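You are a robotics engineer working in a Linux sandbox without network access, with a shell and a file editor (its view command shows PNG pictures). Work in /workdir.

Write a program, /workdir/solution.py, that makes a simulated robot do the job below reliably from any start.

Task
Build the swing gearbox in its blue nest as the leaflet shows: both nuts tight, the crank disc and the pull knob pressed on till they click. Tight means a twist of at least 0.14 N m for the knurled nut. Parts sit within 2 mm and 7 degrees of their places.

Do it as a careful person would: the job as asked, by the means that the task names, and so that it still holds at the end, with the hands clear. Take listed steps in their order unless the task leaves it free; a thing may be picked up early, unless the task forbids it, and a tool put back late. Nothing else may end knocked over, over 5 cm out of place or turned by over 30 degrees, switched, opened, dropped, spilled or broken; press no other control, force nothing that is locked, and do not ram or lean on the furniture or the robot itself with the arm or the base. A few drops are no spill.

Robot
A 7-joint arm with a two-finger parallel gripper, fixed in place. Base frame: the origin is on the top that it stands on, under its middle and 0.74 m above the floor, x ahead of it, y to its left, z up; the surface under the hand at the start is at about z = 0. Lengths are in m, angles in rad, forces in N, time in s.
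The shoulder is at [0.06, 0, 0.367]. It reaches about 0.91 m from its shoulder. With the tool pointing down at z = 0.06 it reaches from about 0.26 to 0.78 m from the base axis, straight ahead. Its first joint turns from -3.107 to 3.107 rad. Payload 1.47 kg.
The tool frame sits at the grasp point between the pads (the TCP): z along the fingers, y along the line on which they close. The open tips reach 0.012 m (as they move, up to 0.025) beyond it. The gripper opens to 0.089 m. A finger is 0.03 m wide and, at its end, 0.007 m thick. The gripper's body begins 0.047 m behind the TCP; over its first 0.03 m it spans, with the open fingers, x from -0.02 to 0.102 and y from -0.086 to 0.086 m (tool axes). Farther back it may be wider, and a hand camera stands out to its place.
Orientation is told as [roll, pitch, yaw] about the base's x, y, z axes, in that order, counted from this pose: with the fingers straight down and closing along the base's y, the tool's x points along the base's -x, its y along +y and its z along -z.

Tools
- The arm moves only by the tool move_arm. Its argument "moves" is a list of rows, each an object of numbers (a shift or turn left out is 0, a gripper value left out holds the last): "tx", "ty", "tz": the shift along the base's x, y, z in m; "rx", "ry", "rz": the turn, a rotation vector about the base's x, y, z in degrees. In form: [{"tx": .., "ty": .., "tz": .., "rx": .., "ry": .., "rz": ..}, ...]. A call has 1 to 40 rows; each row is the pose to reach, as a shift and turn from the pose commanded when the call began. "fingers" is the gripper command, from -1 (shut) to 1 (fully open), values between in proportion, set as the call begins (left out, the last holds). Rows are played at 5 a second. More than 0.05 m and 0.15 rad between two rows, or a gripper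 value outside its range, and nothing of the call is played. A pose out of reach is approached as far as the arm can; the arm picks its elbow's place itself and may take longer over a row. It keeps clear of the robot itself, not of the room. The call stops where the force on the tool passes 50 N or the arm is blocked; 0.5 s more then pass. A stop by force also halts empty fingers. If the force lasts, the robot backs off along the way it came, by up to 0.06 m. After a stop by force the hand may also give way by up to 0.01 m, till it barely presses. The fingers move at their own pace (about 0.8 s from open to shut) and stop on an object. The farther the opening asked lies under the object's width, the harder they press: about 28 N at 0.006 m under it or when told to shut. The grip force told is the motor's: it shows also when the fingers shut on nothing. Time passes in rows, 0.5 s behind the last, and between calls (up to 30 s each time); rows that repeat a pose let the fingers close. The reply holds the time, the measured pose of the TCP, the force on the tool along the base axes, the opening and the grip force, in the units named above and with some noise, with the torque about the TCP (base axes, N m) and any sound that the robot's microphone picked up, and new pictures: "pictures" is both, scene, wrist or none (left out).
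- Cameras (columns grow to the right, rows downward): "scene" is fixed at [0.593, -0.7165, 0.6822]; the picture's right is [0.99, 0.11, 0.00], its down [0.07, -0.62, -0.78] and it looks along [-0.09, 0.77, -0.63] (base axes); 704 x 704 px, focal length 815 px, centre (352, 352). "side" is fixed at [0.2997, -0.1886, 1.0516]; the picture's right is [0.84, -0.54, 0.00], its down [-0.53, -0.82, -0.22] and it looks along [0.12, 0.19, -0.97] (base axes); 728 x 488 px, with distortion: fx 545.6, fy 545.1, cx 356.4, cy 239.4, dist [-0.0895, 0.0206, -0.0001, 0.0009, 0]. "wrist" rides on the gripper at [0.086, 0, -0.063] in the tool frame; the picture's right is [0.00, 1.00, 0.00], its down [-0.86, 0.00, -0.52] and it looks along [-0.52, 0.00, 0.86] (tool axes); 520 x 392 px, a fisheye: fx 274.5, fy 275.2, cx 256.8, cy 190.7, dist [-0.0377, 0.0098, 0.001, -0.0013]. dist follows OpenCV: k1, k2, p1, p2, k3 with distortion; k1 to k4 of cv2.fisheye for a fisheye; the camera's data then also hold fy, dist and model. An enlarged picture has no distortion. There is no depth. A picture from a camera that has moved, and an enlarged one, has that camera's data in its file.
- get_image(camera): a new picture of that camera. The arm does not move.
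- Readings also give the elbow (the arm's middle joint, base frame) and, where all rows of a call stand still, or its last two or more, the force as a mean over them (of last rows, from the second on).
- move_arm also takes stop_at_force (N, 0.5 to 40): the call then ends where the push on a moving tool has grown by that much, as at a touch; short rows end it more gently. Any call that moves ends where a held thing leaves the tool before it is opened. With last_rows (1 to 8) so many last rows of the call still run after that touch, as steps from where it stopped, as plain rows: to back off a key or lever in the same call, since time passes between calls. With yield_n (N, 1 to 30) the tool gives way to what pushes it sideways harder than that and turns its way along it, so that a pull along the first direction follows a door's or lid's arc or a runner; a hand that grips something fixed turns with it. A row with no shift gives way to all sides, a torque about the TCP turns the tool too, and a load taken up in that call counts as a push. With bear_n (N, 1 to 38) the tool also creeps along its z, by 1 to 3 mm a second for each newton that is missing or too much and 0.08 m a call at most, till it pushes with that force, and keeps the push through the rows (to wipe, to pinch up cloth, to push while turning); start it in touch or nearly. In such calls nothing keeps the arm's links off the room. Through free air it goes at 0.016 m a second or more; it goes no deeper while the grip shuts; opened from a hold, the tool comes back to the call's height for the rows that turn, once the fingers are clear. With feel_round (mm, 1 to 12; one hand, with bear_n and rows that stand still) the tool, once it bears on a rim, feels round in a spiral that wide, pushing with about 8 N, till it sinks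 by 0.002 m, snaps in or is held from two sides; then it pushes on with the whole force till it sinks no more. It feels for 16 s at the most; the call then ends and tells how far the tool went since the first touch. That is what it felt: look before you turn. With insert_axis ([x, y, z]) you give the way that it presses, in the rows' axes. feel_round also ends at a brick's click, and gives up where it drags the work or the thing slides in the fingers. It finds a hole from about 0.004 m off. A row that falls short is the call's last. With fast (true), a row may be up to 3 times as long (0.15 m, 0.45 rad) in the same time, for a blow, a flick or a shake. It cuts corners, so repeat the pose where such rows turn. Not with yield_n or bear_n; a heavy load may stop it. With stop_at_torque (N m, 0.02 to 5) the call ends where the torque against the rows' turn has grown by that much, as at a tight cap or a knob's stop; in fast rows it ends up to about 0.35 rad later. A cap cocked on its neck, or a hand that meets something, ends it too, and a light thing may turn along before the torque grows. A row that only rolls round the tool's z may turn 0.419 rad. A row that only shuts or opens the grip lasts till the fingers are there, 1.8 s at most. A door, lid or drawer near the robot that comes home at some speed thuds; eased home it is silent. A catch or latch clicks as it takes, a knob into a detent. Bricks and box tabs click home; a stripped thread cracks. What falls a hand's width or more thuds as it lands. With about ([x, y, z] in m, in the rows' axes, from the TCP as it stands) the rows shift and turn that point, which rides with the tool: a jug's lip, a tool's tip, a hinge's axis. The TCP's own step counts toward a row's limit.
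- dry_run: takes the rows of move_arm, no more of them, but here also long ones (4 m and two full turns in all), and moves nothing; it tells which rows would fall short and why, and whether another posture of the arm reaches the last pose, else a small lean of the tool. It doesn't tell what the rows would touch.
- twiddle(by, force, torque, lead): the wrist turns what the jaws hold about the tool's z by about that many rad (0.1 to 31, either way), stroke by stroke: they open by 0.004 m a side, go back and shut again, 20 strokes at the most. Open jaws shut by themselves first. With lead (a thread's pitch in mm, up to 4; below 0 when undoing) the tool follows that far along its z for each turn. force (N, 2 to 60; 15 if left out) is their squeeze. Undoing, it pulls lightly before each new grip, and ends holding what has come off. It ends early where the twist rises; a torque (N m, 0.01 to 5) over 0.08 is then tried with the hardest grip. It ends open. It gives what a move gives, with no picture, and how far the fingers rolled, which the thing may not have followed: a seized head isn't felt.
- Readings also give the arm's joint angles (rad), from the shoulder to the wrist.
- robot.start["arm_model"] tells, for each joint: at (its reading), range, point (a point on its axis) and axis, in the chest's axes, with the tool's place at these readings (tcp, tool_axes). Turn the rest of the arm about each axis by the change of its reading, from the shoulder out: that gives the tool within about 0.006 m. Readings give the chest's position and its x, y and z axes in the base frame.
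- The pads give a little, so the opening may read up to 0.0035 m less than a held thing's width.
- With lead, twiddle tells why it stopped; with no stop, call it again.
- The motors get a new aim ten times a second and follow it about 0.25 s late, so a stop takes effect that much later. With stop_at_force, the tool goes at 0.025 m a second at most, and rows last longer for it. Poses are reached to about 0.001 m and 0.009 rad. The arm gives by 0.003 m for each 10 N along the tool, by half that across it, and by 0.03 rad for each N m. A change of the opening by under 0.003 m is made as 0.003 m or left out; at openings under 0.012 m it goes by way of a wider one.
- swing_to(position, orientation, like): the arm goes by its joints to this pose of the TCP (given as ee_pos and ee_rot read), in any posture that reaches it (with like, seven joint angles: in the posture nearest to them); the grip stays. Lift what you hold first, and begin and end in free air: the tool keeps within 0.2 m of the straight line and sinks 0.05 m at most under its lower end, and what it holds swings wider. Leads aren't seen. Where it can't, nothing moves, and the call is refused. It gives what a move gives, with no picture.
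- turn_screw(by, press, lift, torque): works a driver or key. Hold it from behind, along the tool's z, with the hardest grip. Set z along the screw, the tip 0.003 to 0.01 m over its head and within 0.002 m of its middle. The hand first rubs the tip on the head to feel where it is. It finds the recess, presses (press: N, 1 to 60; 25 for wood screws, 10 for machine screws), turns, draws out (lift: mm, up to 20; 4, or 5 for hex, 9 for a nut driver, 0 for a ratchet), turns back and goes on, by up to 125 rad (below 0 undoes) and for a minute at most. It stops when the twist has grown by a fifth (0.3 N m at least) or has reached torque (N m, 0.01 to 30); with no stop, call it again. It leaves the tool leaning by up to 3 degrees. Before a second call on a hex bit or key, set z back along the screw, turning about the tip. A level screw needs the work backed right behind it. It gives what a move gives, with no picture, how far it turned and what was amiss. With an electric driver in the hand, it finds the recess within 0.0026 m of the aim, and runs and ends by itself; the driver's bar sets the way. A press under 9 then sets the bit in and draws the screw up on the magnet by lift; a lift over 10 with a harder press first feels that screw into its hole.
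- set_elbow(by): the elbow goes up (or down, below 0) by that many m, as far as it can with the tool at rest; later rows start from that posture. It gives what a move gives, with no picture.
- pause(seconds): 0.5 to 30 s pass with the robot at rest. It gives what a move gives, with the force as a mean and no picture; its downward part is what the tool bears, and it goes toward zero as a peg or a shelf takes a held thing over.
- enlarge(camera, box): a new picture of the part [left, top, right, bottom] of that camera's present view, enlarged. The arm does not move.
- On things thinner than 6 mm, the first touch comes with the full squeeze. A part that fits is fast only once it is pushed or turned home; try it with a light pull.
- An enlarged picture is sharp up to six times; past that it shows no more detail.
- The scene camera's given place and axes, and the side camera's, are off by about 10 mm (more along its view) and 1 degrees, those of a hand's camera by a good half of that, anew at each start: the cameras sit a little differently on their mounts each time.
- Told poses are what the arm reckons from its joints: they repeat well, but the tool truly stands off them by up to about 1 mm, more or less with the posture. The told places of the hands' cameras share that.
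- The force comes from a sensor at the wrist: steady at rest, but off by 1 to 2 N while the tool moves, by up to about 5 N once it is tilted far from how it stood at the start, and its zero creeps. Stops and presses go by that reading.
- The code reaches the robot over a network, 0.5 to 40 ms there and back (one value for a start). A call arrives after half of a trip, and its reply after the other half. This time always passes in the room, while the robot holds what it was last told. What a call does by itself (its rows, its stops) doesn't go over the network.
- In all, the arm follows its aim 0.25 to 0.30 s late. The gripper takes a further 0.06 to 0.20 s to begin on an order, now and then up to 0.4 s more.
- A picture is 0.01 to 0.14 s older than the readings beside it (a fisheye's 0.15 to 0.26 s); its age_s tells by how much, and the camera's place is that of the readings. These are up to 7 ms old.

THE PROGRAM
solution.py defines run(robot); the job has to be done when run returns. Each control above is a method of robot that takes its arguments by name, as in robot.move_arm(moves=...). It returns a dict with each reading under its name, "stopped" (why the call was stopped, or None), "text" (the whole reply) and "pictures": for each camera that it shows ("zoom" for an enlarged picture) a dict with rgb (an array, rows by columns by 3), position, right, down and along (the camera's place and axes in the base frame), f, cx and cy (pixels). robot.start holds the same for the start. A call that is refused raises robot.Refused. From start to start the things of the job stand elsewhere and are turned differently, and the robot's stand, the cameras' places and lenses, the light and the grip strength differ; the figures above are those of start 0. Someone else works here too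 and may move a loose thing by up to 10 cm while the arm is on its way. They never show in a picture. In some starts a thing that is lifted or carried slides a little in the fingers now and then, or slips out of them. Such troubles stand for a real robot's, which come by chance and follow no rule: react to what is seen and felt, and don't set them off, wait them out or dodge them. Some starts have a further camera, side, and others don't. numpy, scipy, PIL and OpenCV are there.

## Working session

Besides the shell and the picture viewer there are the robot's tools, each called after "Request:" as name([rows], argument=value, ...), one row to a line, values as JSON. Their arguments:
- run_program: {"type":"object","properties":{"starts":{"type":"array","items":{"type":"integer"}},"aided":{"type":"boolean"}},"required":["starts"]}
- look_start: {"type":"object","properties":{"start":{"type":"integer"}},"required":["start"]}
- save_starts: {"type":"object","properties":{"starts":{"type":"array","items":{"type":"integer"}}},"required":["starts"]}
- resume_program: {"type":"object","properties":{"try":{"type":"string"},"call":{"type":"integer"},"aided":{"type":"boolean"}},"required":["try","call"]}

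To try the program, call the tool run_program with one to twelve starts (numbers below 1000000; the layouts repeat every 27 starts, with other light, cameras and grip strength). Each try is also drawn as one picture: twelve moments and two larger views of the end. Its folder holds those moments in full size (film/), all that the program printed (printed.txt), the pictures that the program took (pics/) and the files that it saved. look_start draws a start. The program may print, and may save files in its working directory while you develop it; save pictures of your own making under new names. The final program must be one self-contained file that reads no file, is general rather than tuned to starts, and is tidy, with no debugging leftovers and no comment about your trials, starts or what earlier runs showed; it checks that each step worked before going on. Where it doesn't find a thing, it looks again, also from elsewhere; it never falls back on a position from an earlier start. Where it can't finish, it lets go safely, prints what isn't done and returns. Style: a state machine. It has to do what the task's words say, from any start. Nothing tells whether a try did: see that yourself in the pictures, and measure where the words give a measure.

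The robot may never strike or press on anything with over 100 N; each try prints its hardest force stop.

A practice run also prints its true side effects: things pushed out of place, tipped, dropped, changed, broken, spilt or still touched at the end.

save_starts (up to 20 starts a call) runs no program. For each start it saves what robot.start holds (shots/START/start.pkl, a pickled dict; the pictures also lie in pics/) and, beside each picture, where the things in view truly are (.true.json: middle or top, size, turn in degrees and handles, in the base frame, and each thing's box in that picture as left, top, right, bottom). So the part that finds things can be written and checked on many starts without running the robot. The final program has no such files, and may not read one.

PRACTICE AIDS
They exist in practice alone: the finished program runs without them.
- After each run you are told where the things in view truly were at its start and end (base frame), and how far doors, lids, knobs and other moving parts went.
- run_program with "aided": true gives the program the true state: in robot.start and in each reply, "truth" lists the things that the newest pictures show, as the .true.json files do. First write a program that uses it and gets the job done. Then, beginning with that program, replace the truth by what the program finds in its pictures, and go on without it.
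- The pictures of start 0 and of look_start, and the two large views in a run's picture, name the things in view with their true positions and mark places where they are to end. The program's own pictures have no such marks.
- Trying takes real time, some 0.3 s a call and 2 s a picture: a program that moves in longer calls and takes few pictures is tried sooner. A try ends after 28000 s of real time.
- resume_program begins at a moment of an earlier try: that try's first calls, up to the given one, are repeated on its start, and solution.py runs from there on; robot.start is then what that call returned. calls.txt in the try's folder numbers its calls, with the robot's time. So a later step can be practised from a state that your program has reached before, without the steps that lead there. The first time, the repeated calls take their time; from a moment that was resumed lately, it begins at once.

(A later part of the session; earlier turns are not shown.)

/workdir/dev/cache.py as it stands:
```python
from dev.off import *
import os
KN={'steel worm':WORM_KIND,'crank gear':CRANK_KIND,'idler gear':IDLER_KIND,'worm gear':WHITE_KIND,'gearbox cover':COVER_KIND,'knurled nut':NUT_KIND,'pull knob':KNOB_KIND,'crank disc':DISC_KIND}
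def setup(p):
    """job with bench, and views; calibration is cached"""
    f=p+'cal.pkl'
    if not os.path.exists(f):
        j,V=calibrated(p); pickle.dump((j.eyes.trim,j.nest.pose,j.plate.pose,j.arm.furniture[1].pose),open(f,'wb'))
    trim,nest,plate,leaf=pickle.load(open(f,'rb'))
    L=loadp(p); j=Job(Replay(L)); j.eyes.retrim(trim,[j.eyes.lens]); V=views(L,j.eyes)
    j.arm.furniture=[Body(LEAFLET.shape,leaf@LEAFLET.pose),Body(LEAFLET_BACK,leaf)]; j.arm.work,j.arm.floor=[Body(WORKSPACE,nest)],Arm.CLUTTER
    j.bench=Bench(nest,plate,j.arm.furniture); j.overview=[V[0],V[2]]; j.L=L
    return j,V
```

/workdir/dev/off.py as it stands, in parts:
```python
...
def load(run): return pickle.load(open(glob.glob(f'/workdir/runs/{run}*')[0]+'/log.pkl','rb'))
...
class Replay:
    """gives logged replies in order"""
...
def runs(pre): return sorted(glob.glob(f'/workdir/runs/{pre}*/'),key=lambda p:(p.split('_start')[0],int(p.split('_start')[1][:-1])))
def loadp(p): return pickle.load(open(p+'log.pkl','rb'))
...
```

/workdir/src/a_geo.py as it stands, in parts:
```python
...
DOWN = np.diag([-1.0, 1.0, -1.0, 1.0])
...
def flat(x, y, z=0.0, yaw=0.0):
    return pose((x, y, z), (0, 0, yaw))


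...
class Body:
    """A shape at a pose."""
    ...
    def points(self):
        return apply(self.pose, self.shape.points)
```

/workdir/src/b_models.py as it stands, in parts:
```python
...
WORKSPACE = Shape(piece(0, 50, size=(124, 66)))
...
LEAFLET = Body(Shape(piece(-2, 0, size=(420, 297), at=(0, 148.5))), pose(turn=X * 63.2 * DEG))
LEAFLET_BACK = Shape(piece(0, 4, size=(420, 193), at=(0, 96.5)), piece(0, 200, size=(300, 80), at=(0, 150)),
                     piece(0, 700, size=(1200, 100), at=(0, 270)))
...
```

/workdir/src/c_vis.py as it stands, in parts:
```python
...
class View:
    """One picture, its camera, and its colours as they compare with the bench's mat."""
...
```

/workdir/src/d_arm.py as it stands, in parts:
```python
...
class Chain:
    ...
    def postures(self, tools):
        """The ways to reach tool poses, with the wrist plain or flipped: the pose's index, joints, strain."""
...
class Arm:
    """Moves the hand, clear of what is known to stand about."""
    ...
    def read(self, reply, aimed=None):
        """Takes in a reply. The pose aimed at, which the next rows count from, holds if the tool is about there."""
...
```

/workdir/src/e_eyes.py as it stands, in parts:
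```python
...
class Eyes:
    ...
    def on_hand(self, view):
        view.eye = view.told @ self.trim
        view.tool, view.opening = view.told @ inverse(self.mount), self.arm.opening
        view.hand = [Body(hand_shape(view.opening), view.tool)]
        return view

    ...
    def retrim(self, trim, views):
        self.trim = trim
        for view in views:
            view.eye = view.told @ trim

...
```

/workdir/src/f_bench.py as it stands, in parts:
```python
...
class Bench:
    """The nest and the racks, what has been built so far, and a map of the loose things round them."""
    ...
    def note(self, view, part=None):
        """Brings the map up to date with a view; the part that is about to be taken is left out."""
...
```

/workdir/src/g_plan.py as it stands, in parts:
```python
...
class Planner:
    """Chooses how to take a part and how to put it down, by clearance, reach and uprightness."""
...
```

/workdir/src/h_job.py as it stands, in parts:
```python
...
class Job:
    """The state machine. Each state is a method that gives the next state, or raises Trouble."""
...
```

Request:
run_program(starts=[56,58,61,62,64,67,68,69,70,73,75,79], aided=true)

```text
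start 56: the program ran to its end; ended at 603 s after 267 calls; force stops 0; side effects: none; picture: runs/013_start56/film.png
truly, at the start (base frame, m): crank gear middle [0.636, 0.154, 0.017], turned 46.0 degrees; idler gear middle [0.72, 0.429, 0.01], turned -169.0 degrees; worm gear middle [0.747, 0.22, 0.018], turned 160.0 degrees; steel worm middle [0.401, 0.185, 0.004], turned -51.0 degrees; gearbox cover middle [0.434, 0.004, 0.014], turned 175.0 degrees; knurled nut middle [0.287, 0.161, 0.006], turned -69.0 degrees; knurled nut middle [0.391, 0.226, 0.006], turned 146.0 degrees; crank disc middle [0.566, 0.066, 0.009], turned -136.0 degrees; pull knob middle [0.329, 0.2, 0.01], turned -53.0 degrees; gearbox plate middle [0.51, 0.154, 0.028], turned -134.0 degrees
truly, at the end (base frame, m): crank gear middle [0.492, 0.135, 0.031], turned 18.0 degrees; idler gear middle [0.51, 0.154, 0.024], turned 108.0 degrees; worm gear middle [0.528, 0.173, 0.032], turned 162.0 degrees; steel worm middle [0.541, 0.187, 0.028], turned -134.0 degrees; gearbox cover middle [0.51, 0.154, 0.027], turned -134.0 degrees; knurled nut middle [0.491, 0.107, 0.045], turned -66.0 degrees; knurled nut middle [0.501, 0.175, 0.045], turned 122.0 degrees; crank disc middle [0.492, 0.135, 0.049], turned -109.0 degrees; pull knob middle [0.528, 0.173, 0.052], turned -31.0 degrees; gearbox plate middle [0.51, 0.154, 0.028], turned -134.0 degrees; gearbox leaflet middle [0.674, -0.069, 0.133], turned -136.0 degrees
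insert: the yellow idler gear did not go into its place
The gearbox is built.
calls 268 clock 603.4 wall 1829 cpu 29

start 58: the program ran to its end; ended at 602 s after 254 calls; force stops 0; side effects: none; picture: runs/013_start58/film.png
truly, at the start (base frame, m): crank gear middle [0.762, 0.296, 0.017], turned -32.0 degrees; idler gear middle [0.685, 0.196, 0.01], turned -163.0 degrees; worm gear middle [0.665, 0.38, 0.018], turned 69.0 degrees; steel worm middle [0.636, 0.142, 0.004], turned -37.0 degrees; gearbox cover middle [0.482, 0.026, 0.014], turned -65.0 degrees; knurled nut middle [0.229, 0.244, 0.006], turned 155.0 degrees; knurled nut middle [0.268, -0.076, 0.006], turned -94.0 degrees; crank disc middle [0.325, 0.006, 0.009], turned 91.0 degrees; pull knob middle [0.415, 0.331, 0.01], turned 96.0 degrees; gearbox plate middle [0.536, 0.191, 0.028], turned -128.0 degrees
truly, at the end (base frame, m): crank gear middle [0.52, 0.171, 0.031], turned -65.0 degrees; idler gear middle [0.536, 0.191, 0.024], turned -112.0 degrees; worm gear middle [0.552, 0.212, 0.032], turned 73.0 degrees; steel worm middle [0.564, 0.227, 0.028], turned -128.0 degrees; gearbox cover middle [0.536, 0.191, 0.027], turned -128.0 degrees; knurled nut middle [0.522, 0.143, 0.045], turned 152.0 degrees; knurled nut middle [0.525, 0.212, 0.045], turned 16.0 degrees; crank disc middle [0.52, 0.171, 0.049], turned -120.0 degrees; pull knob middle [0.552, 0.212, 0.052], turned 97.0 degrees; gearbox plate middle [0.536, 0.191, 0.028], turned -128.0 degrees; gearbox leaflet middle [0.72, -0.003, 0.133], turned -130.0 degrees
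The gearbox is built.
calls 255 clock 601.6 wall 1768 cpu 35

start 61: the program ran to its end; ended at 576 s after 427 calls; force stops 1, the hardest at 67 N; side effects: none; picture: runs/013_start61/film.png
truly, at the start (base frame, m): crank gear middle [0.302, -0.116, 0.017], turned 162.0 degrees; idler gear middle [0.376, -0.007, 0.01], turned -20.0 degrees; worm gear middle [0.177, 0.165, 0.018], turned 92.0 degrees; steel worm middle [0.222, -0.315, 0.01], turned -1.0 degrees; gearbox cover middle [0.04, -0.527, 0.014], turned 156.0 degrees; knurled nut middle [0.327, -0.258, 0.006], turned 28.0 degrees; knurled nut middle [0.273, -0.422, 0.006], turned -36.0 degrees; crank disc middle [-0.024, -0.209, 0.009], turned -171.0 degrees; pull knob middle [0.123, -0.437, 0.01], turned -84.0 degrees; gearbox plate middle [0.202, -0.218, 0.028], turned -96.0 degrees; gearbox leaflet middle [0.473, -0.284, 0.133], turned -93.0 degrees
truly, at the end (base frame, m): crank gear middle [0.199, -0.244, 0.031], turned 133.0 degrees; idler gear middle [0.202, -0.218, 0.024], turned -20.0 degrees; worm gear middle [0.204, -0.192, 0.032], turned 2.0 degrees; steel worm middle [0.207, -0.173, 0.028], turned -95.0 degrees; gearbox cover middle [0.202, -0.218, 0.028], turned -96.0 degrees; knurled nut middle [0.181, -0.207, 0.048], turned -155.0 degrees; knurled nut middle [0.09, -0.327, 0.006], turned 5.0 degrees; crank disc middle [-0.024, -0.209, 0.009], turned -171.0 degrees; pull knob middle [0.123, -0.437, 0.01], turned -84.0 degrees; gearbox plate middle [0.202, -0.218, 0.028], turned -96.0 degrees; gearbox leaflet middle [0.473, -0.284, 0.133], turned -93.0 degrees
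grasp: the fingers did not close on the steel worm
grasp: the fingers met something beside the steel worm
look_round: the steel worm was not found
approach: the steel worm is no longer where it was
approach: the black crank gear is no longer where it was
check: the nut is not tight
approach: there is no way to take the knurled nut
approach: there is no way to take the knurled nut
insert: the knurled nut met something above its place
insert: the knurled nut met something above its place
insert: the knurled nut met something above its place
insert: the knurled nut met something above its place
insert: the knurled nut met something above its place
Not done: knurled nut, knurled nut, pull knob, crank disc
calls 428 clock 576.2 wall 1196 cpu 65

start 62: the program ran to its end; ended at 597 s after 414 calls; force stops 0; side effects: none; picture: runs/013_start62/film.png
truly, at the start (base frame, m): crank gear middle [0.345, -0.054, 0.017], turned 98.0 degrees; idler gear middle [0.271, -0.323, 0.01], turned -135.0 degrees; worm gear middle [0.39, 0.102, 0.018], turned -179.0 degrees; steel worm middle [0.21, -0.316, 0.004], turned -152.0 degrees; gearbox cover middle [0.305, -0.45, 0.014], turned -170.0 degrees; knurled nut middle [0.053, -0.285, 0.006], turned -108.0 degrees; knurled nut middle [0.173, -0.469, 0.006], turned 171.0 degrees; crank disc middle [0.285, -0.066, 0.009], turned 39.0 degrees; pull knob middle [0.037, -0.333, 0.01], turned 142.0 degrees; gearbox leaflet middle [0.49, -0.147, 0.133], turned -94.0 degrees; gearbox plate middle [0.204, -0.142, 0.028], turned -94.0 degrees
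truly, at the end (base frame, m): crank gear middle [0.202, -0.169, 0.031], turned 47.0 degrees; idler gear middle [0.204, -0.143, 0.024], turned -142.0 degrees; worm gear middle [0.206, -0.117, 0.032], turned -161.0 degrees; steel worm middle [0.208, -0.098, 0.028], turned -95.0 degrees; gearbox cover middle [0.204, -0.143, 0.028], turned -94.0 degrees; knurled nut middle [0.183, -0.132, 0.047], turned 61.0 degrees; knurled nut middle [0.192, -0.302, 0.006], turned -129.0 degrees; crank disc middle [0.285, -0.066, 0.009], turned 39.0 degrees; pull knob middle [0.037, -0.333, 0.01], turned 142.0 degrees; gearbox plate middle [0.204, -0.143, 0.028], turned -94.0 degrees; gearbox leaflet middle [0.49, -0.147, 0.133], turned -94.0 degrees
carry: stopped on the way: the held thing left the tool; the commanded pose is now the measured one
check: the nut is not tight
insert: the knurled nut met something above its place
insert: the knurled nut met something above its place
insert: the knurled nut met something above its place
insert: the knurled nut met something above its place
insert: the knurled nut met something above its place
insert: the knurled nut met something above its place
Not done: knurled nut, knurled nut, pull knob, crank disc
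calls 415 clock 596.8 wall 1358 cpu 45

start 64: the program ran to its end; ended at 89 s after 87 calls; force stops 0; side effects: none; picture: runs/013_start64/film.png
truly, at the start (base frame, m): crank gear middle [0.102, 0.35, 0.023], turned -130.0 degrees; idler gear middle [0.315, 0.22, 0.01], turned 50.0 degrees; worm gear middle [0.364, 0.175, 0.018], turned -94.0 degrees; steel worm middle [0.199, 0.376, 0.004], turned -155.0 degrees; gearbox cover middle [0.456, -0.142, 0.014], turned 80.0 degrees; knurled nut middle [0.386, 0.013, 0.006], turned 40.0 degrees; knurled nut middle [0.439, 0.055, 0.006], turned 104.0 degrees; crank disc middle [0.336, -0.007, 0.009], turned 154.0 degrees; pull knob middle [0.487, 0.038, 0.01], turned -10.0 degrees
truly, at the end (base frame, m): crank gear middle [0.102, 0.35, 0.023], turned -130.0 degrees; idler gear middle [0.315, 0.22, 0.01], turned 50.0 degrees; worm gear middle [0.364, 0.175, 0.018], turned -94.0 degrees; steel worm middle [0.211, 0.437, 0.005], turned -154.0 degrees; gearbox cover middle [0.456, -0.142, 0.014], turned 80.0 degrees; knurled nut middle [0.386, 0.013, 0.006], turned 40.0 degrees; knurled nut middle [0.439, 0.055, 0.006], turned 104.0 degrees; crank disc middle [0.336, -0.007, 0.009], turned 154.0 degrees; pull knob middle [0.487, 0.038, 0.01], turned -10.0 degrees; gearbox leaflet middle [0.437, 0.337, 0.133], turned -39.0 degrees; gearbox plate middle [0.244, 0.136, 0.028], turned -41.0 degrees
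approach: the steel worm is no longer where it was
approach: there is no way to take the steel worm
approach: there is no way to take the steel worm
approach: there is no way to take the steel worm
approach: there is no way to take the steel worm
approach: there is no way to take the steel worm
approach: there is no way to take the steel worm
approach: there is no way to take the steel worm
approach: there is no way to take the steel worm
approach: there is no way to take the steel worm
Not done: steel worm, black crank gear, yellow idler gear, white gear, cover, knurled nut, knurled nut, pull knob, crank disc
calls 88 clock 89.0 wall 173 cpu 17

start 67: the program ran to its end; ended at 628 s after 357 calls; force stops 0; side effects: none; picture: runs/013_start67/film.png
truly, at the start (base frame, m): crank gear middle [0.895, -0.032, 0.017], turned -18.0 degrees; idler gear middle [0.755, -0.036, 0.01], turned 125.0 degrees; worm gear middle [0.637, 0.046, 0.018], turned -88.0 degrees; steel worm middle [0.629, 0.203, 0.004], turned 59.0 degrees; gearbox cover middle [0.428, 0.08, 0.014], turned -115.0 degrees; knurled nut middle [0.66, 0.268, 0.006], turned 163.0 degrees; knurled nut middle [0.58, 0.27, 0.006], turned -4.0 degrees; crank disc middle [0.74, 0.235, 0.009], turned -3.0 degrees; pull knob middle [0.592, 0.07, 0.01], turned 12.0 degrees; gearbox leaflet middle [0.76, -0.199, 0.133], turned 177.0 degrees
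truly, at the end (base frame, m): crank gear middle [0.747, 0.081, 0.031], turned -14.0 degrees; idler gear middle [0.773, 0.08, 0.024], turned 165.0 degrees; worm gear middle [0.799, 0.079, 0.032], turned 148.0 degrees; steel worm middle [0.818, 0.079, 0.028], turned -3.0 degrees; gearbox cover middle [0.773, 0.08, 0.028], turned 177.0 degrees; knurled nut middle [0.783, 0.101, 0.045], turned 172.0 degrees; knurled nut middle [0.616, 0.127, 0.006], turned 42.0 degrees; crank disc middle [0.74, 0.235, 0.009], turned -3.0 degrees; pull knob middle [0.592, 0.07, 0.01], turned 12.0 degrees; gearbox plate middle [0.773, 0.08, 0.028], turned 177.0 degrees; gearbox leaflet middle [0.76, -0.199, 0.133], turned 177.0 degrees
carry: the knurled nut slipped out of the fingers
check: the nut is not tight
insert: the knurled nut did not go into its place
insert: the knurled nut did not go into its place
insert: the knurled nut did not go into its place
insert: the knurled nut did not go into its place
Not done: knurled nut, knurled nut, pull knob, crank disc
calls 358 clock 627.7 wall 1916 cpu 41

start 68: the program ran to its end; ended at 251 s after 191 calls; force stops 0; side effects: none; picture: runs/013_start68/film.png
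truly, at the start (base frame, m): crank gear middle [0.111, 0.349, 0.021], turned -122.0 degrees; idler gear middle [0.367, 0.361, 0.01], turned 24.0 degrees; worm gear middle [0.465, 0.364, 0.018], turned 38.0 degrees; steel worm middle [0.251, 0.347, 0.004], turned -87.0 degrees; gearbox cover middle [0.533, 0.159, 0.014], turned -60.0 degrees; knurled nut middle [0.613, 0.256, 0.006], turned -14.0 degrees; knurled nut middle [0.396, 0.057, 0.006], turned 146.0 degrees; crank disc middle [0.671, 0.002, 0.009], turned 115.0 degrees; pull knob middle [0.519, 0.303, 0.01], turned 34.0 degrees; gearbox plate middle [0.359, 0.237, 0.028], turned -5.0 degrees; gearbox leaflet middle [0.351, 0.522, 0.133], turned -5.0 degrees
truly, at the end (base frame, m): crank gear middle [0.111, 0.349, 0.021], turned -122.0 degrees; idler gear middle [0.367, 0.361, 0.01], turned 24.0 degrees; worm gear middle [0.465, 0.364, 0.018], turned 38.0 degrees; steel worm middle [0.314, 0.24, 0.028], turned -5.0 degrees; gearbox cover middle [0.533, 0.159, 0.014], turned -60.0 degrees; knurled nut middle [0.613, 0.256, 0.006], turned -14.0 degrees; knurled nut middle [0.396, 0.057, 0.006], turned 146.0 degrees; crank disc middle [0.671, 0.002, 0.009], turned 115.0 degrees; pull knob middle [0.519, 0.303, 0.01], turned 34.0 degrees; gearbox plate middle [0.359, 0.237, 0.028], turned -5.0 degrees; gearbox leaflet middle [0.351, 0.522, 0.133], turned -5.0 degrees
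insert: the steel worm slipped out of the fingers
approach: there is no way to take the steel worm
approach: there is no way to take the steel worm
look_round: the steel worm was not found
look_round: the steel worm was not found
Not done: steel worm, black crank gear, yellow idler gear, white gear, cover, knurled nut, knurled nut, pull knob, crank disc
calls 192 clock 251.0 wall 446 cpu 36

start 69: the program ran to its end; ended at 411 s after 380 calls; force stops 0; side effects: none; picture: runs/013_start69/film.png
truly, at the start (base frame, m): crank gear middle [0.021, 0.315, 0.017], turned 110.0 degrees; idler gear middle [0.164, 0.404, 0.01], turned -87.0 degrees; worm gear middle [0.257, 0.296, 0.018], turned -113.0 degrees; steel worm middle [0.299, 0.218, 0.004], turned 74.0 degrees; gearbox cover middle [0.386, 0.173, 0.014], turned -6.0 degrees; knurled nut middle [0.337, 0.28, 0.006], turned 34.0 degrees; knurled nut middle [0.43, -0.069, 0.006], turned 116.0 degrees; crank disc middle [0.319, 0.012, 0.009], turned -7.0 degrees; pull knob middle [0.487, -0.106, 0.01], turned -154.0 degrees; gearbox leaflet middle [0.479, 0.33, 0.133], turned -41.0 degrees; gearbox plate middle [0.264, 0.141, 0.028], turned -41.0 degrees
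truly, at the end (base frame, m): crank gear middle [0.283, 0.125, 0.031], turned 59.0 degrees; idler gear middle [0.264, 0.142, 0.024], turned -177.0 degrees; worm gear middle [0.244, 0.159, 0.032], turned 164.0 degrees; steel worm middle [0.23, 0.172, 0.028], turned 139.0 degrees; gearbox cover middle [0.264, 0.142, 0.028], turned -41.0 degrees; knurled nut middle [0.361, 0.19, 0.006], turned -109.0 degrees; knurled nut middle [0.43, -0.069, 0.006], turned 116.0 degrees; crank disc middle [0.319, 0.012, 0.009], turned -7.0 degrees; pull knob middle [0.487, -0.106, 0.01], turned -154.0 degrees; gearbox plate middle [0.264, 0.142, 0.028], turned -41.0 degrees; gearbox leaflet middle [0.479, 0.33, 0.133], turned -41.0 degrees
Not done: knurled nut, knurled nut, pull knob, crank disc
calls 381 clock 410.6 wall 899 cpu 35

start 70: the program ran to its end; ended at 597 s after 265 calls; force stops 0; side effects: none; picture: runs/013_start70/film.png
truly, at the start (base frame, m): crank gear middle [0.246, 0.404, 0.017], turned -36.0 degrees; idler gear middle [0.169, 0.421, 0.01], turned 96.0 degrees; worm gear middle [0.067, 0.34, 0.024], turned 74.0 degrees; steel worm middle [0.336, 0.447, 0.004], turned -97.0 degrees; gearbox cover middle [0.658, 0.356, 0.014], turned -135.0 degrees; knurled nut middle [0.332, 0.4, 0.006], turned -91.0 degrees; knurled nut middle [0.367, 0.375, 0.006], turned 5.0 degrees; crank disc middle [0.37, 0.2, 0.009], turned -96.0 degrees; pull knob middle [0.472, 0.265, 0.01], turned 66.0 degrees; gearbox plate middle [0.334, 0.287, 0.028], turned -1.0 degrees
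truly, at the end (base frame, m): crank gear middle [0.36, 0.286, 0.031], turned -30.0 degrees; idler gear middle [0.334, 0.287, 0.024], turned 37.0 degrees; worm gear middle [0.308, 0.287, 0.032], turned 1.0 degrees; steel worm middle [0.29, 0.288, 0.028], turned 0.0 degrees; gearbox cover middle [0.334, 0.287, 0.027], turned -1.0 degrees; knurled nut middle [0.382, 0.305, 0.045], turned -88.0 degrees; knurled nut middle [0.325, 0.266, 0.045], turned -43.0 degrees; crank disc middle [0.36, 0.286, 0.049], turned 0.0 degrees; pull knob middle [0.308, 0.287, 0.052], turned 109.0 degrees; gearbox plate middle [0.334, 0.287, 0.028], turned -1.0 degrees; gearbox leaflet middle [0.338, 0.565, 0.133], turned -1.0 degrees
approach: the black crank gear is no longer where it was
The gearbox is built.
calls 266 clock 596.8 wall 1746 cpu 25

start 73: the program ran to its end; ended at 621 s after 279 calls; force stops 0; side effects: none; picture: runs/013_start73/film.png
truly, at the start (base frame, m): crank gear middle [0.578, 0.544, 0.017], turned -159.0 degrees; idler gear middle [0.768, 0.386, 0.01], turned 160.0 degrees; worm gear middle [0.576, 0.255, 0.018], turned -150.0 degrees; steel worm middle [0.517, 0.238, 0.004], turned 49.0 degrees; gearbox cover middle [0.361, 0.12, 0.014], turned 130.0 degrees; knurled nut middle [0.456, 0.198, 0.006], turned 7.0 degrees; knurled nut middle [0.171, 0.21, 0.006], turned 135.0 degrees; crank disc middle [0.256, 0.155, 0.009], turned 34.0 degrees; pull knob middle [0.337, 0.305, 0.01], turned -28.0 degrees; gearbox leaflet middle [0.648, 0.102, 0.133], turned -131.0 degrees; gearbox plate middle [0.439, 0.286, 0.028], turned -131.0 degrees
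truly, at the end (base frame, m): crank gear middle [0.422, 0.267, 0.031], turned 151.0 degrees; idler gear middle [0.439, 0.286, 0.024], turned 30.0 degrees; worm gear middle [0.456, 0.306, 0.032], turned -157.0 degrees; steel worm middle [0.468, 0.32, 0.028], turned 49.0 degrees; gearbox cover middle [0.439, 0.286, 0.027], turned -131.0 degrees; knurled nut middle [0.422, 0.239, 0.045], turned 15.0 degrees; knurled nut middle [0.429, 0.307, 0.045], turned 178.0 degrees; crank disc middle [0.422, 0.267, 0.049], turned -131.0 degrees; pull knob middle [0.456, 0.306, 0.052], turned -28.0 degrees; gearbox plate middle [0.439, 0.286, 0.028], turned -131.0 degrees; gearbox leaflet middle [0.648, 0.102, 0.133], turned -131.0 degrees
The gearbox is built.
calls 280 clock 621.4 wall 1828 cpu 40

start 75: the program ran to its end; ended at 862 s after 419 calls; force stops 2, the hardest at 66 N; side effects: none; picture: runs/013_start75/film.png
truly, at the start (base frame, m): crank gear middle [0.509, 0.027, 0.017], turned -124.0 degrees; idler gear middle [0.178, 0.163, 0.01], turned 7.0 degrees; worm gear middle [0.377, 0.109, 0.024], turned -153.0 degrees; steel worm middle [0.296, 0.176, 0.01], turned -116.0 degrees; gearbox cover middle [0.574, -0.227, 0.014], turned -179.0 degrees; knurled nut middle [0.607, -0.112, 0.006], turned 14.0 degrees; knurled nut middle [0.631, -0.075, 0.006], turned 162.0 degrees; crank disc middle [0.561, -0.075, 0.009], turned -24.0 degrees; pull knob middle [0.561, -0.357, 0.01], turned 140.0 degrees; gearbox leaflet middle [0.642, 0.133, 0.133], turned -47.0 degrees; gearbox plate middle [0.448, -0.073, 0.028], turned -48.0 degrees
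truly, at the end (base frame, m): crank gear middle [0.459, -0.097, 0.036], turned -110.0 degrees; idler gear middle [0.441, -0.078, 0.028], turned 29.0 degrees; worm gear middle [0.425, -0.058, 0.036], turned -48.0 degrees; steel worm middle [0.412, -0.044, 0.033], turned 127.0 degrees; gearbox cover middle [0.442, -0.078, 0.032], turned -48.0 degrees; knurled nut middle [0.422, -0.084, 0.053], turned -30.0 degrees; knurled nut middle [0.489, -0.098, 0.046], turned -164.0 degrees; crank disc middle [0.571, -0.178, 0.009], turned -64.0 degrees; pull knob middle [0.427, -0.056, 0.056], turned -90.0 degrees; gearbox plate middle [0.442, -0.078, 0.032], turned -48.0 degrees; gearbox leaflet middle [0.642, 0.133, 0.133], turned -47.0 degrees
grasp: the fingers did not close on the steel worm
approach: the white gear is no longer where it was
find: stopped on the way: the force on the tool passed its limit at 66 N (the readings are from after the stop); the commanded pose is now the measured one
insert: the crank disc did not go into its place
insert: the crank disc did not go into its place
insert: the crank disc did not go into its place
insert: the crank disc did not go into its place
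insert: the crank disc did not go into its place
Not done: crank disc
calls 420 clock 862.0 wall 2650 cpu 48

start 79: the program ran to its end; ended at 610 s after 274 calls; force stops 0; side effects: none; picture: runs/013_start79/film.png
truly, at the start (base frame, m): crank gear middle [0.413, 0.054, 0.017], turned -83.0 degrees; idler gear middle [0.412, -0.072, 0.01], turned 118.0 degrees; worm gear middle [0.363, -0.277, 0.018], turned 10.0 degrees; steel worm middle [0.245, 0.224, 0.004], turned 149.0 degrees; gearbox cover middle [0.367, -0.373, 0.014], turned 172.0 degrees; knurled nut middle [0.294, -0.304, 0.006], turned -154.0 degrees; knurled nut middle [0.462, -0.266, 0.006], turned 170.0 degrees; crank disc middle [0.501, -0.314, 0.009], turned -79.0 degrees; pull knob middle [0.254, -0.035, 0.01], turned -126.0 degrees; gearbox plate middle [0.32, -0.119, 0.028], turned -84.0 degrees
truly, at the end (base frame, m): crank gear middle [0.322, -0.145, 0.031], turned -85.0 degrees; idler gear middle [0.319, -0.119, 0.024], turned 48.0 degrees; worm gear middle [0.317, -0.094, 0.032], turned 78.0 degrees; steel worm middle [0.314, -0.075, 0.028], turned 96.0 degrees; gearbox cover middle [0.32, -0.12, 0.027], turned -84.0 degrees; knurled nut middle [0.344, -0.164, 0.045], turned -70.0 degrees; knurled nut middle [0.297, -0.113, 0.045], turned 124.0 degrees; crank disc middle [0.322, -0.145, 0.049], turned -56.0 degrees; pull knob middle [0.317, -0.094, 0.052], turned -70.0 degrees; gearbox plate middle [0.32, -0.12, 0.028], turned -84.0 degrees; gearbox leaflet middle [0.597, -0.048, 0.133], turned -85.0 degrees
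carry: stopped on the way: the held thing left the tool; the commanded pose is now the measured one
The gearbox is built.
calls 275 clock 610.3 wall 1799 cpu 40
```

```bash
cd /workdir; for s in 61 62 67; do echo "== $s"; grep -B22 -m1 'TROUBLE the nut is not tight' runs/013_start$s/debug.txt | grep -v '^STATE\|enlarge\|^sight' | sed 's/{.by.: 20[^}]*}//; s/ w[0-9]* c[0-9]*//' | cut -c1-270; done
```

```text
== 61
  #310 move_1  t390.7 p[0.1827, -0.2071, 0.0842] r[ 0.   -0.04  1.99] F[-0.2, -0.2, -0.1] o0.0163 g28.1   
  #311 move_8 {'stop_at_force': 3.5} t392.8 p[0.1821, -0.2077, 0.0736] r[ 0.   -0.04  1.99] F[0.2, 0.2, 0.0] o0.0163 g28.2  stopped in row 8: the force on the tool changed by as much as was asked; the commanded pose now lies on the ro 
height -0.2 [-0.4 -0.1]
  #312 twidd  t448.8 p[0.1838, -0.2109, 0.0783] r[ 0.04 -0.03  1.63] F[-0.4, -1.6, 2.0] o0.0 g22.6 {'mean force': [-9.13, 10.92, 49.89], 'fingers rolled': 16.057, 'strokes': 6} the force on the tool passed its limit at 67 N (the readings are from after the stop); the co
  #313 move_1  t449.5 p[0.1817, -0.2065, 0.0787] r[ 0.01 -0.05  1.63] F[0.1, -1.1, 1.2] o0.0 g22.3   
  #314 twidd  t451.6 p[0.1812, -0.2064, 0.0795] r[ 0.02 -0.05  1.63] F[-0.3, -0.3, -0.2] o0.0 g22.9 {'mean force': [-0.12, -0.22, 1.28], 'fingers rolled': 0.0, 'strokes': 0} the jaws are shut, and hold nothing 
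  #315 move_1  t452.3 p[0.1831, -0.2079, 0.0793] r[ 0.02 -0.04  1.63] F[-0.3, -0.3, 0.0] o0.0 g22.2   
  #316 twidd  t454.4 p[0.1831, -0.208, 0.0794] r[ 0.02 -0.04  1.63] F[-0.3, -0.2, 0.0] o0.0 g22.0 {'mean force': [-0.32, -0.28, 0.01], 'fingers rolled': 0.0, 'strokes': 0} the jaws are shut, and hold nothing 
  #317 move_1  t455.1 p[0.1817, -0.2077, 0.0794] r[ 0.01 -0.05  1.63] F[-0.1, -0.3, -0.1] o0.0 g23.0   
  #318 twidd  t457.2 p[0.1818, -0.2077, 0.0793] r[ 0.01 -0.04  1.63] F[-0.1, -0.3, 0.0] o0.0 g22.1 {'mean force': [-0.15, -0.33, -0.14], 'fingers rolled': 0.0, 'strokes': 0} the jaws are shut, and hold nothing 
  #319 move_1  t457.9 p[0.182, -0.2076, 0.0792] r[ 0.02 -0.04  1.63] F[-0.2, -0.2, 0.0] o0.0 g22.3   
  #320 twidd  t460.0 p[0.182, -0.2076, 0.0793] r[ 0.02 -0.04  1.63] F[-0.3, -0.3, 0.0] o0.0 g22.5 {'mean force': [-0.21, -0.28, -0.01], 'fingers rolled': 0.0, 'strokes': 0} the jaws are shut, and hold nothing 
  #321 move_1  t460.8 p[0.182, -0.2076, 0.0793] r[ 0.02 -0.04  1.63] F[-0.3, -0.3, 0.0] o0.0 g21.7   
  #322 twidd  t462.8 p[0.182, -0.2076, 0.0793] r[ 0.02 -0.04  1.63] F[-0.2, -0.4, 0.0] o0.0 g22.3 {'mean force': [-0.19, -0.31, 0.03], 'fingers rolled': 0.0, 'strokes': 0} the jaws are shut, and hold nothing 
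  #323 move_1  t463.6 p[0.182, -0.208, 0.0794] r[ 0.02 -0.05  1.63] F[-0.2, -0.2, 0.0] o0.0 g22.2   
  #324 move_1  t464.3 p[0.1819, -0.2077, 0.0843] r[ 0.02 -0.05  1.63] F[-0.3, -0.1, -0.2] o0.0 g22.7   
check 0.91 [ 0.1 -0.   2.2] 1.6 False
TROUBLE the nut is not tight
== 62
  #283 move_1  t360.9 p[0.1842, -0.1323, 0.0854] r[-0.    0.06  0.09] F[-0.9, -0.1, -1.1] o0.0163 g27.8   
  #284 move_8 {'stop_at_force': 3.5} t363.0 p[0.1843, -0.1322, 0.0735] r[-0.    0.06  0.09] F[-0.7, 0.0, -0.1] o0.0159 g27.7  stopped in row 8: the force on the tool changed by as much as was asked; the commanded pose now lies on the ro 
height -0.5 [ 0.2 -0. ]
  #285 twidd  t425.2 p[0.1852, -0.1316, 0.0749] r[ 0.   -0.06  3.05] F[-0.4, -0.4, -0.5] o0.0248 g0.1 {'mean force': [-0.53, -0.39, -0.51], 'fingers rolled': 19.024, 'strokes': 7}  
  #286 move_1  t425.9 p[0.1845, -0.1329, 0.0758] r[ 0.02 -0.05  3.05] F[-0.5, -0.5, -0.8] o0.0248 g0.0   
  #287 twidd  t453.7 p[0.1856, -0.1306, 0.0791] r[-0.02  0.05 -0.09] F[-0.5, -0.4, -0.8] o0.0 g22.9 {'mean force': [-0.39, -0.3, -0.46], 'fingers rolled': 3.142, 'strokes': 2} the grip shut on nothing 
  #288 move_1  t454.6 p[0.1835, -0.1316, 0.0791] r[-0.02  0.06 -0.09] F[-0.3, -0.1, -0.8] o0.0 g22.7   
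  #289 twidd  t456.6 p[0.1834, -0.1317, 0.0791] r[-0.02  0.06 -0.09] F[-0.3, -0.5, -0.7] o0.0 g22.8 {'mean force': [-0.42, -0.45, -0.7], 'fingers rolled': 0.0, 'strokes': 0} the jaws are shut, and hold nothing 
  #290 move_1  t457.4 p[0.1847, -0.1325, 0.0787] r[-0.01  0.05 -0.09] F[-0.5, -0.1, -0.6] o0.0 g22.6   
  #291 twidd  t459.5 p[0.1845, -0.1326, 0.0787] r[-0.01  0.05 -0.09] F[-0.7, -0.1, -0.6] o0.0 g22.6 {'mean force': [-0.67, -0.18, -0.58], 'fingers rolled': 0.0, 'strokes': 0} the jaws are shut, and hold nothing 
  #292 move_1  t460.2 p[0.1846, -0.1325, 0.0787] r[-0.02  0.06 -0.09] F[-0.5, -0.4, -0.8] o0.0 g22.6   
  #293 twidd  t462.3 p[0.1846, -0.1326, 0.0787] r[-0.02  0.06 -0.09] F[-0.6, -0.5, -0.7] o0.0 g22.5 {'mean force': [-0.62, -0.42, -0.73], 'fingers rolled': 0.0, 'strokes': 0} the jaws are shut, and hold nothing 
  #294 move_1  t463.0 p[0.1846, -0.1326, 0.0787] r[-0.02  0.06 -0.09] F[-0.5, -0.5, -0.7] o0.0 g23.0   
  #295 twidd  t465.1 p[0.1837, -0.1318, 0.0789] r[-0.02  0.06 -0.09] F[-0.6, -0.6, -0.8] o0.0 g22.7 {'mean force': [-0.53, -0.64, -0.72], 'fingers rolled': 0.0, 'strokes': 0} the jaws are shut, and hold nothing 
  #296 move_1  t465.8 p[0.1854, -0.132, 0.0788] r[-0.01  0.05 -0.09] F[-0.7, -0.5, -0.6] o0.0 g23.1   
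  #297 move_1  t466.6 p[0.185, -0.1316, 0.0856] r[-0.01  0.05 -0.09] F[-0.5, -0.3, -0.9] o0.0 g22.6   
check 0.93 [0.1 0.1 1.5] 0.0 False
TROUBLE the nut is not tight
== 67
  #194 move_1  t250.3 p[0.7828, 0.0995, 0.0854] r[-0.    0.07 -2.84] F[-0.2, -0.1, -0.3] o0.0168 g27.6   
  #195 move_8 {'stop_at_force': 3.5} t252.6 p[0.7818, 0.0996, 0.0739] r[ 0.    0.07 -2.84] F[0.1, 0.3, 0.7] o0.0168 g28.2  stopped in row 8: the force on the tool changed by as much as was asked; the commanded pose now lies on the ro 
height 0.3 [-0.2  0. ]
  #196 twidd  t314.0 p[0.7832, 0.0998, 0.0748] r[-0.02 -0.07  0.47] F[-0.3, 0.0, 0.2] o0.0261 g0.0 {'mean force': [-0.17, 0.15, 0.13], 'fingers rolled': 18.675, 'strokes': 7}  
  #197 move_1  t314.7 p[0.7816, 0.0993, 0.0742] r[-0.01 -0.06  0.47] F[-0.5, -0.4, -0.2] o0.0261 g0.0   
  #198 twidd  t387.4 p[0.782, 0.1, 0.0775] r[-0.02  0.07 -2.88] F[0.1, 0.2, 1.1] o0.0 g22.6 {'mean force': [0.42, 0.02, 1.7], 'fingers rolled': 13.474, 'strokes': 6} the grip shut on nothing 
  #199 move_1  t388.2 p[0.782, 0.0998, 0.0774] r[-0.    0.07 -2.88] F[-0.1, 0.0, 0.2] o0.0 g22.2   
  #200 twidd  t390.3 p[0.7819, 0.0998, 0.0774] r[-0.    0.07 -2.88] F[-0.1, 0.2, 0.3] o0.0 g22.9 {'mean force': [-0.09, 0.09, 0.19], 'fingers rolled': 0.0, 'strokes': 0} the jaws are shut, and hold nothing 
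  #201 move_1  t391.0 p[0.7821, 0.0998, 0.0775] r[ 0.    0.06 -2.88] F[-0.3, 0.0, 0.3] o0.0 g22.6   
  #202 twidd  t393.1 p[0.782, 0.0999, 0.0774] r[ 0.    0.06 -2.88] F[-0.2, 0.1, 0.2] o0.0 g22.5 {'mean force': [-0.15, 0.02, 0.28], 'fingers rolled': 0.0, 'strokes': 0} the jaws are shut, and hold nothing 
  #203 move_1  t393.9 p[0.7821, 0.0993, 0.0774] r[-0.    0.07 -2.88] F[-0.1, 0.0, 0.0] o0.0 g22.7   
  #204 twidd  t396.0 p[0.7823, 0.0993, 0.0774] r[-0.    0.07 -2.88] F[0.0, 0.0, 0.2] o0.0 g23.0 {'mean force': [-0.08, 0.1, 0.28], 'fingers rolled': 0.0, 'strokes': 0} the jaws are shut, and hold nothing 
  #205 move_1  t396.8 p[0.7815, 0.0997, 0.0772] r[-0.    0.07 -2.88] F[0.0, -0.1, 0.2] o0.0 g22.9   
  #206 twidd  t398.8 p[0.7815, 0.0998, 0.0773] r[-0.    0.07 -2.88] F[0.0, 0.1, 0.0] o0.0 g22.6 {'mean force': [-0.06, -0.01, 0.12], 'fingers rolled': 0.0, 'strokes': 0} the jaws are shut, and hold nothing 
  #207 move_1  t399.6 p[0.7823, 0.0993, 0.0774] r[ 0.    0.06 -2.88] F[-0.1, 0.2, 0.1] o0.0 g22.9   
  #208 move_1  t400.5 p[0.7817, 0.0992, 0.0859] r[ 0.    0.06 -2.88] F[-0.2, 0.1, 0.3] o0.0 g23.4   
check 0.9 [0.2 0.2 1. ] 2.3 False
TROUBLE the nut is not tight
```

```bash
cd /workdir && cat >> dev/cache.py <<'E'
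def setup2(p,allviews=True):
    trim,nest,plate,leaf=pickle.load(open(p+'cal.pkl','rb'))
    L=loadp(p); j=Job(Replay(L)); j.eyes.retrim(trim,[j.eyes.lens])
    j.arm.furniture=[Body(LEAFLET.shape,leaf@LEAFLET.pose),Body(LEAFLET_BACK,leaf)]; j.arm.work,j.arm.floor=[Body(WORKSPACE,nest)],Arm.CLUTTER
    j.bench=Bench(nest,plate,j.arm.furniture); j.L=L; j.planner=Planner(j.arm,j.bench)
    def V(i):
        j.arm.read(next(r for n,k,r in L[i::-1] if 'ee_pos' in r)); n,k,r=L[i]
        v=j.eyes.on_hand(View(next(iter(r['pictures'].values())),j.eyes.lens.mat)); v.truth=r.get('truth'); return v
    j.overview=[V(i) for i in [i for i,(n,k,r) in enumerate(L) if n=='get_image'][:2]]
    for v in j.overview: j.bench.note(v)
    return j,V
def R(s): return sorted(glob.glob(f'/workdir/runs/{s}/'))[-1]
E
cat > dev/t_r.py <<'E'
from dev.cache import *
j,V=setup2(R('013_start69')); c=j.arm.chain
print(np.c_[c.low,c.high].T); print(c.points.round(3)); print(j.L[0][2]['arm_model']['range'])
for r in [0.15,0.17,0.19,0.21,0.23,0.25,0.27,0.29,0.31,0.68,0.70,0.72,0.73,0.74]:
    for z in (0.072,0.09):
        i,q,s=c.postures([flat(0.06+r*0.8,r*0.6,z)@DOWN]); print(r,z,[(qq.round(2).tolist(),round(ss,1)) for qq,ss in zip(q,s)][:2])
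E
python -m dev.t_r; awk '/STEP knurled/{f=1} f' runs/013_start69/debug.txt | grep -v '^  #' | head -20 | cut -c1-200
```

```text
[[-3.05 -2.02 -3.05  0.33 -3.05 -1.66 -3.05]
 [ 3.05  2.06  3.05  3.16  3.05  3.11  3.05]]
[[0.06 0.   0.37]
 [0.06 0.   0.37]
 [0.08 0.01 0.66]
 [0.12 0.04 0.66]
 [0.4  0.23 0.55]
 [0.4  0.23 0.55]
 [0.46 0.27 0.45]]
[[-3.05433, 3.05433], [-2.02458, 2.05949], [-3.05433, 3.05433], [-0.05236, 3.15905], [-3.05433, 3.05433], [-1.65806, 3.10669], [-3.05433, 3.05433]]
0.15 0.072 [([0.54, 0.17, 0.24, 2.85, 2.85, -0.14, 1.06], np.float64(0.4)), ([0.75, 0.17, -0.24, 2.85, -2.85, -0.14, 0.23], np.float64(0.4))]
0.15 0.09 [([0.08, 0.1, 0.69, 2.86, 2.86, -0.22, 1.05], np.float64(0.9)), ([1.21, 0.1, -0.69, 2.86, -2.86, -0.22, 0.24], np.float64(0.9))]
0.17 0.072 [([0.52, 0.2, 0.24, 2.78, 2.85, -0.17, 1.04], np.float64(0.4)), ([0.77, 0.2, -0.24, 2.78, -2.85, -0.17, 0.25], np.float64(0.4))]
0.17 0.09 [([0.24, 0.14, 0.52, 2.79, 2.86, -0.24, 1.03], np.float64(0.7)), ([1.05, 0.14, -0.52, 2.79, -2.86, -0.24, 0.26], np.float64(0.7))]
0.19 0.072 [([0.51, 0.24, 0.24, 2.71, 2.85, -0.2, 1.02], np.float64(0.4)), ([0.78, 0.24, -0.24, 2.71, -2.85, -0.2, 0.27], np.float64(0.4))]
0.19 0.09 [([0.31, 0.18, 0.44, 2.72, 2.86, -0.27, 1.02], np.float64(0.6)), ([0.98, 0.18, -0.44, 2.72, -2.86, -0.27, 0.27], np.float64(0.6))]
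0.21 0.072 [([0.5, 0.28, 0.24, 2.64, 2.85, -0.24, 1.01], np.float64(0.4)), ([0.79, 0.28, -0.24, 2.64, -2.85, -0.24, 0.28], np.float64(0.4))]
0.21 0.09 [([0.35, 0.22, 0.39, 2.65, 2.86, -0.3, 1.0], np.float64(0.5)), ([0.94, 0.22, -0.39, 2.65, -2.86, -0.3, 0.28], np.float64(0.5))]
0.23 0.072 [([0.49, 0.32, 0.24, 2.57, 2.85, -0.27, 1.0], np.float64(0.4)), ([0.8, 0.32, -0.24, 2.57, -2.85, -0.27, 0.29], np.float64(0.4))]
0.23 0.09 [([-0.01, -0.11, 0.81, 3.06, 0.48, 0.18, -2.81], np.float64(3.2)), ([0.37, 0.26, 0.36, 2.58, 2.86, -0.33, 0.99], np.float64(0.5))]
0.25 0.072 [([0.03, 0.1, 0.46, 2.98, -0.51, 0.09, -2.14], np.float64(0.8)), ([0.48, 0.36, 0.24, 2.5, 2.85, -0.3, 0.98], np.float64(0.4))]
0.25 0.09 [([0.64, -0.04, 0.0, 3.01, 0.0, 0.17, -2.5], np.float64(0.9)), ([0.39, 0.3, 0.34, 2.51, 2.86, -0.36, 0.98], np.float64(0.5))]
0.27 0.072 [([0.64, 0.11, -0.0, 2.94, -0.0, 0.09, -2.5], np.float64(0.2)), ([0.48, 0.4, 0.24, 2.43, 2.85, -0.34, 0.97], np.float64(0.4))]
0.27 0.09 [([0.64, 0.01, -0.0, 2.95, -0.0, 0.18, -2.5], np.float64(0.2)), ([0.4, 0.35, 0.32, 2.44, 2.86, -0.39, 0.97], np.float64(0.4))]
0.29 0.072 [([0.64, 0.15, -0.0, 2.87, -0.0, 0.12, -2.5], np.float64(0.1)), ([0.47, 0.44, 0.25, 2.35, 2.85, -0.37, 0.96], np.float64(0.4))]
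0.29 0.09 [([0.64, 0.06, -0.0, 2.88, -0.0, 0.2, -2.5], np.float64(0.1)), ([0.41, 0.39, 0.31, 2.36, 2.85, -0.42, 0.96], np.float64(0.4))]
0.31 0.072 [([0.64, 0.18, 0.0, 2.81, 0.0, 0.15, -2.5], np.float64(0.0)), ([0.47, 0.48, 0.25, 2.28, 2.85, -0.41, 0.95], np.float64(0.4))]
0.31 0.09 [([0.64, 0.1, -0.0, 2.82, -0.0, 0.23, -2.5], np.float64(0.0)), ([0.42, 0.43, 0.3, 2.28, 2.85, -0.46, 0.95], np.float64(0.4))]
0.68 0.072 [([0.64, 1.07, 0.0, 1.14, 0.0, 0.93, -2.5], np.float64(0.0))]
0.68 0.09 [([0.64, 1.04, 0.0, 1.15, 0.0, 0.96, -2.5], np.float64(0.0))]
0.7 0.072 [([0.64, 1.18, 0.0, 0.94, 0.0, 1.02, -2.5], np.float64(0.0))]
0.7 0.09 [([0.64, 1.14, 0.0, 0.95, 0.0, 1.05, -2.5], np.float64(0.0))]
0.72 0.072 [([0.64, 1.36, 0.0, 0.6, 0.0, 1.18, -2.5], np.float64(0.3))]
0.72 0.09 [([0.64, 1.31, 0.0, 0.63, 0.0, 1.19, -2.5], np.float64(0.2))]
0.73 0.072 []
0.73 0.09 []
0.74 0.072 []
0.74 0.09 []
STEP knurled nut
STATE find
identify knurled nut [[0.89, 0.95], [0.79, 0.95]] 2 0.89 0.95 [0.337 0.28  0.007] 0
STATE approach
grip 0.0167 0 0.43 2.42 [ 0.924  0.348 -0.11   2.516  0.139  0.282  2.805]
identify knurled nut [[0.84, 0.95], [0.86, 0.94]] 2 0.84 0.95 [0.337 0.279 0.007] 0
STATE grasp
STATE carry
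  REFUSED swing_to it found no way there; nothing moved
  REFUSED swing_to it found no way there; nothing moved
  REFUSED swing_to it found no way there; nothing moved
  REFUSED swing_to it found no way there; nothing moved
  REFUSED swing_to it found no way there; nothing moved
  REFUSED swing_to it found no way there; nothing moved
STATE set_down
held [(np.float64(0.69), array([-0.3,  0.3,  0.4]), array([ 0. ,  1.6, -0. ])), (np.float64(0.7), array([-0.3,  0.3,  0.3]), array([ 0. ,  2.1, -0. ]))]
  REFUSED swing_to it found no way there; nothing moved
  REFUSED swing_to it found no way there; nothing moved
STATE find
identify knurled nut [[0.8, 0.96], [0.87, 0.97]] 2 0.8 0.96 [0.33  0.216 0.006] 0
```

```bash
cd /workdir && cat > dev/t_ref.py <<'E'
from dev.off import *
for p in runs('013'):
    L=loadp(p); last=None; n=0; seen=set()
    for i,(name,k,r) in enumerate(L):
        if name=='swing_to':
            flip=abs(k['like'][4]-last['joint angles'][4])>1.5
            if ('refused' in r or flip) and n<9:
                key=(tuple(np.round(k['like'],0)),'refused' in r)
                if key not in seen:
                    seen.add(key); n+=1
                    print(p[-3:-1],i,'REF' if 'refused' in r else 'ok ',np.round(last['joint angles'],1),np.round(last['ee_pos'],2),'->',np.round(k['like'],1),np.round(k['position'],2),r.get('refused','')[:40] or (np.abs(np.array(r['joint angles'])-k['like']).max().round(2)))
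        if 'ee_pos' in r: last=r
E
python -m dev.t_ref
```

```text
58 138 ok  [-0.5 -0.2  0.   2.9 -0.1  0.7 -1.1] [ 0.26 -0.12  0.13] -> [-0.2  0.3 -0.2  2.6 -2.9 -0.2 -0.4] [ 0.27 -0.08  0.07] 0.1
62 26 REF [-1.7  0.2  0.5  2.9 -0.3 -0.1 -0.3] [ 0.24 -0.27  0.09] -> [-0.7  0.2  0.3  2.8  2.9 -0.2 -1.6] [ 0.21 -0.09  0.08] it found no way there; nothing moved
62 27 REF [-1.7  0.2  0.5  2.9 -0.3 -0.1 -0.3] [ 0.24 -0.27  0.09] -> [-0.3  0.2 -0.3  2.8 -2.9 -0.2 -2.4] [ 0.21 -0.09  0.08] it found no way there; nothing moved
62 29 REF [-0.7  0.1 -0.2  2.8 -0.3  0.1  0.5] [ 0.3  -0.25  0.1 ] -> [ 0.5  0.2 -0.4  2.9  2.3 -0.1 -0.6] [ 0.21 -0.08  0.08] it found no way there; nothing moved
62 70 REF [-1.5  0.1  0.5  2.9 -0.2 -0.1  2.7] [ 0.27 -0.23  0.09] -> [-0.7  0.2  0.3  2.8  2.9 -0.2  1.5] [ 0.21 -0.09  0.08] it found no way there; nothing moved
62 71 REF [-1.5  0.1  0.5  2.9 -0.2 -0.1  2.7] [ 0.27 -0.23  0.09] -> [-0.3  0.2 -0.4  2.8 -2.9 -0.2  0.7] [ 0.21 -0.09  0.08] it found no way there; nothing moved
62 110 REF [ 0.2  0.2 -0.8  2.9  1.1  0.1  2.8] [ 0.25 -0.23  0.09] -> [ 0.5  0.2 -0.4  2.9  2.3 -0.1  2.5] [ 0.21 -0.08  0.08] it found no way there; nothing moved
62 111 REF [ 0.2  0.2 -0.8  2.9  1.1  0.1  2.8] [ 0.25 -0.23  0.09] -> [-0.3  0.1 -0.   2.7  2.6 -0.3  1.7] [ 0.26 -0.15  0.12] it found no way there; nothing moved
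62 146 REF [-0.5  0.2  0.1  2.6  2.7 -0.3  1. ] [ 0.23 -0.13  0.1 ] -> [-1.1  0.1  0.6  2.8  2.9 -0.2  0.1] [ 0.2  -0.1   0.09] it found no way there; nothing moved
69 25 REF [ 1.1  0.2 -0.2  2.8 -0.1 -0.1 -2.4] [0.28 0.29 0.09] -> [ 0.9  0.3 -0.3  2.5 -2.9 -0.3 -2. ] [0.24 0.16 0.08] it found no way there; nothing moved
69 26 REF [ 1.1  0.2 -0.2  2.8 -0.1 -0.1 -2.4] [0.28 0.29 0.09] -> [ 0.5  0.3  0.3  2.5  2.9 -0.3 -1.3] [0.24 0.16 0.08] it found no way there; nothing moved
69 145 REF [ 0.2  0.3  0.4  2.8 -0.1 -0.1  2.7] [0.38 0.21 0.09] -> [ 0.4  0.3  0.3  2.6  2.9 -0.3 -0. ] [0.24 0.13 0.08] it found no way there; nothing moved
69 148 REF [ 0.2  0.3  0.4  2.8 -0.1 -0.1  2.7] [0.38 0.21 0.09] -> [ 0.4  0.3  0.3  2.6  2.9 -0.3 -0.6] [0.24 0.13 0.08] it found no way there; nothing moved
69 151 REF [ 0.6  0.1 -0.1  3.  -1.  -0.3  0.5] [0.24 0.23 0.1 ] -> [ 0.9  0.3 -0.3  2.6 -2.9 -0.3 -0.7] [0.24 0.13 0.08] it found no way there; nothing moved
69 154 REF [ 0.6  0.1 -0.1  3.  -1.  -0.3  0.5] [0.25 0.23 0.1 ] -> [ 0.9  0.2 -0.   2.7 -0.   0.2 -0.5] [0.29 0.26 0.07] it found no way there; nothing moved
69 155 REF [ 0.6  0.1 -0.1  3.  -1.  -0.3  0.5] [0.25 0.23 0.1 ] -> [0.6 0.3 0.  2.6 0.  0.3 0.2] [0.36 0.19 0.07] it found no way there; nothing moved
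69 223 REF [ 1.2  0.2 -0.3  2.8  0.  -0.1 -2.7] [0.28 0.28 0.09] -> [ 0.4  0.3  0.3  2.6  2.9 -0.3 -2.3] [0.24 0.13 0.08] it found no way there; nothing moved
69 370 REF [ 0.3  0.2  0.2  2.8 -0.2 -0.1  0. ] [0.36 0.2  0.09] -> [ 0.8  0.3 -0.3  2.6 -2.9 -0.3 -2.7] [0.24 0.13 0.08] it found no way there; nothing moved
79 206 ok  [-0.2 -0.   0.1  2.7  0.   0.7  2.6] [ 0.32 -0.04  0.12] -> [ 0.   0.3 -0.3  2.7 -2.7 -0.2  2.8] [ 0.26 -0.04  0.07] 0.24
```

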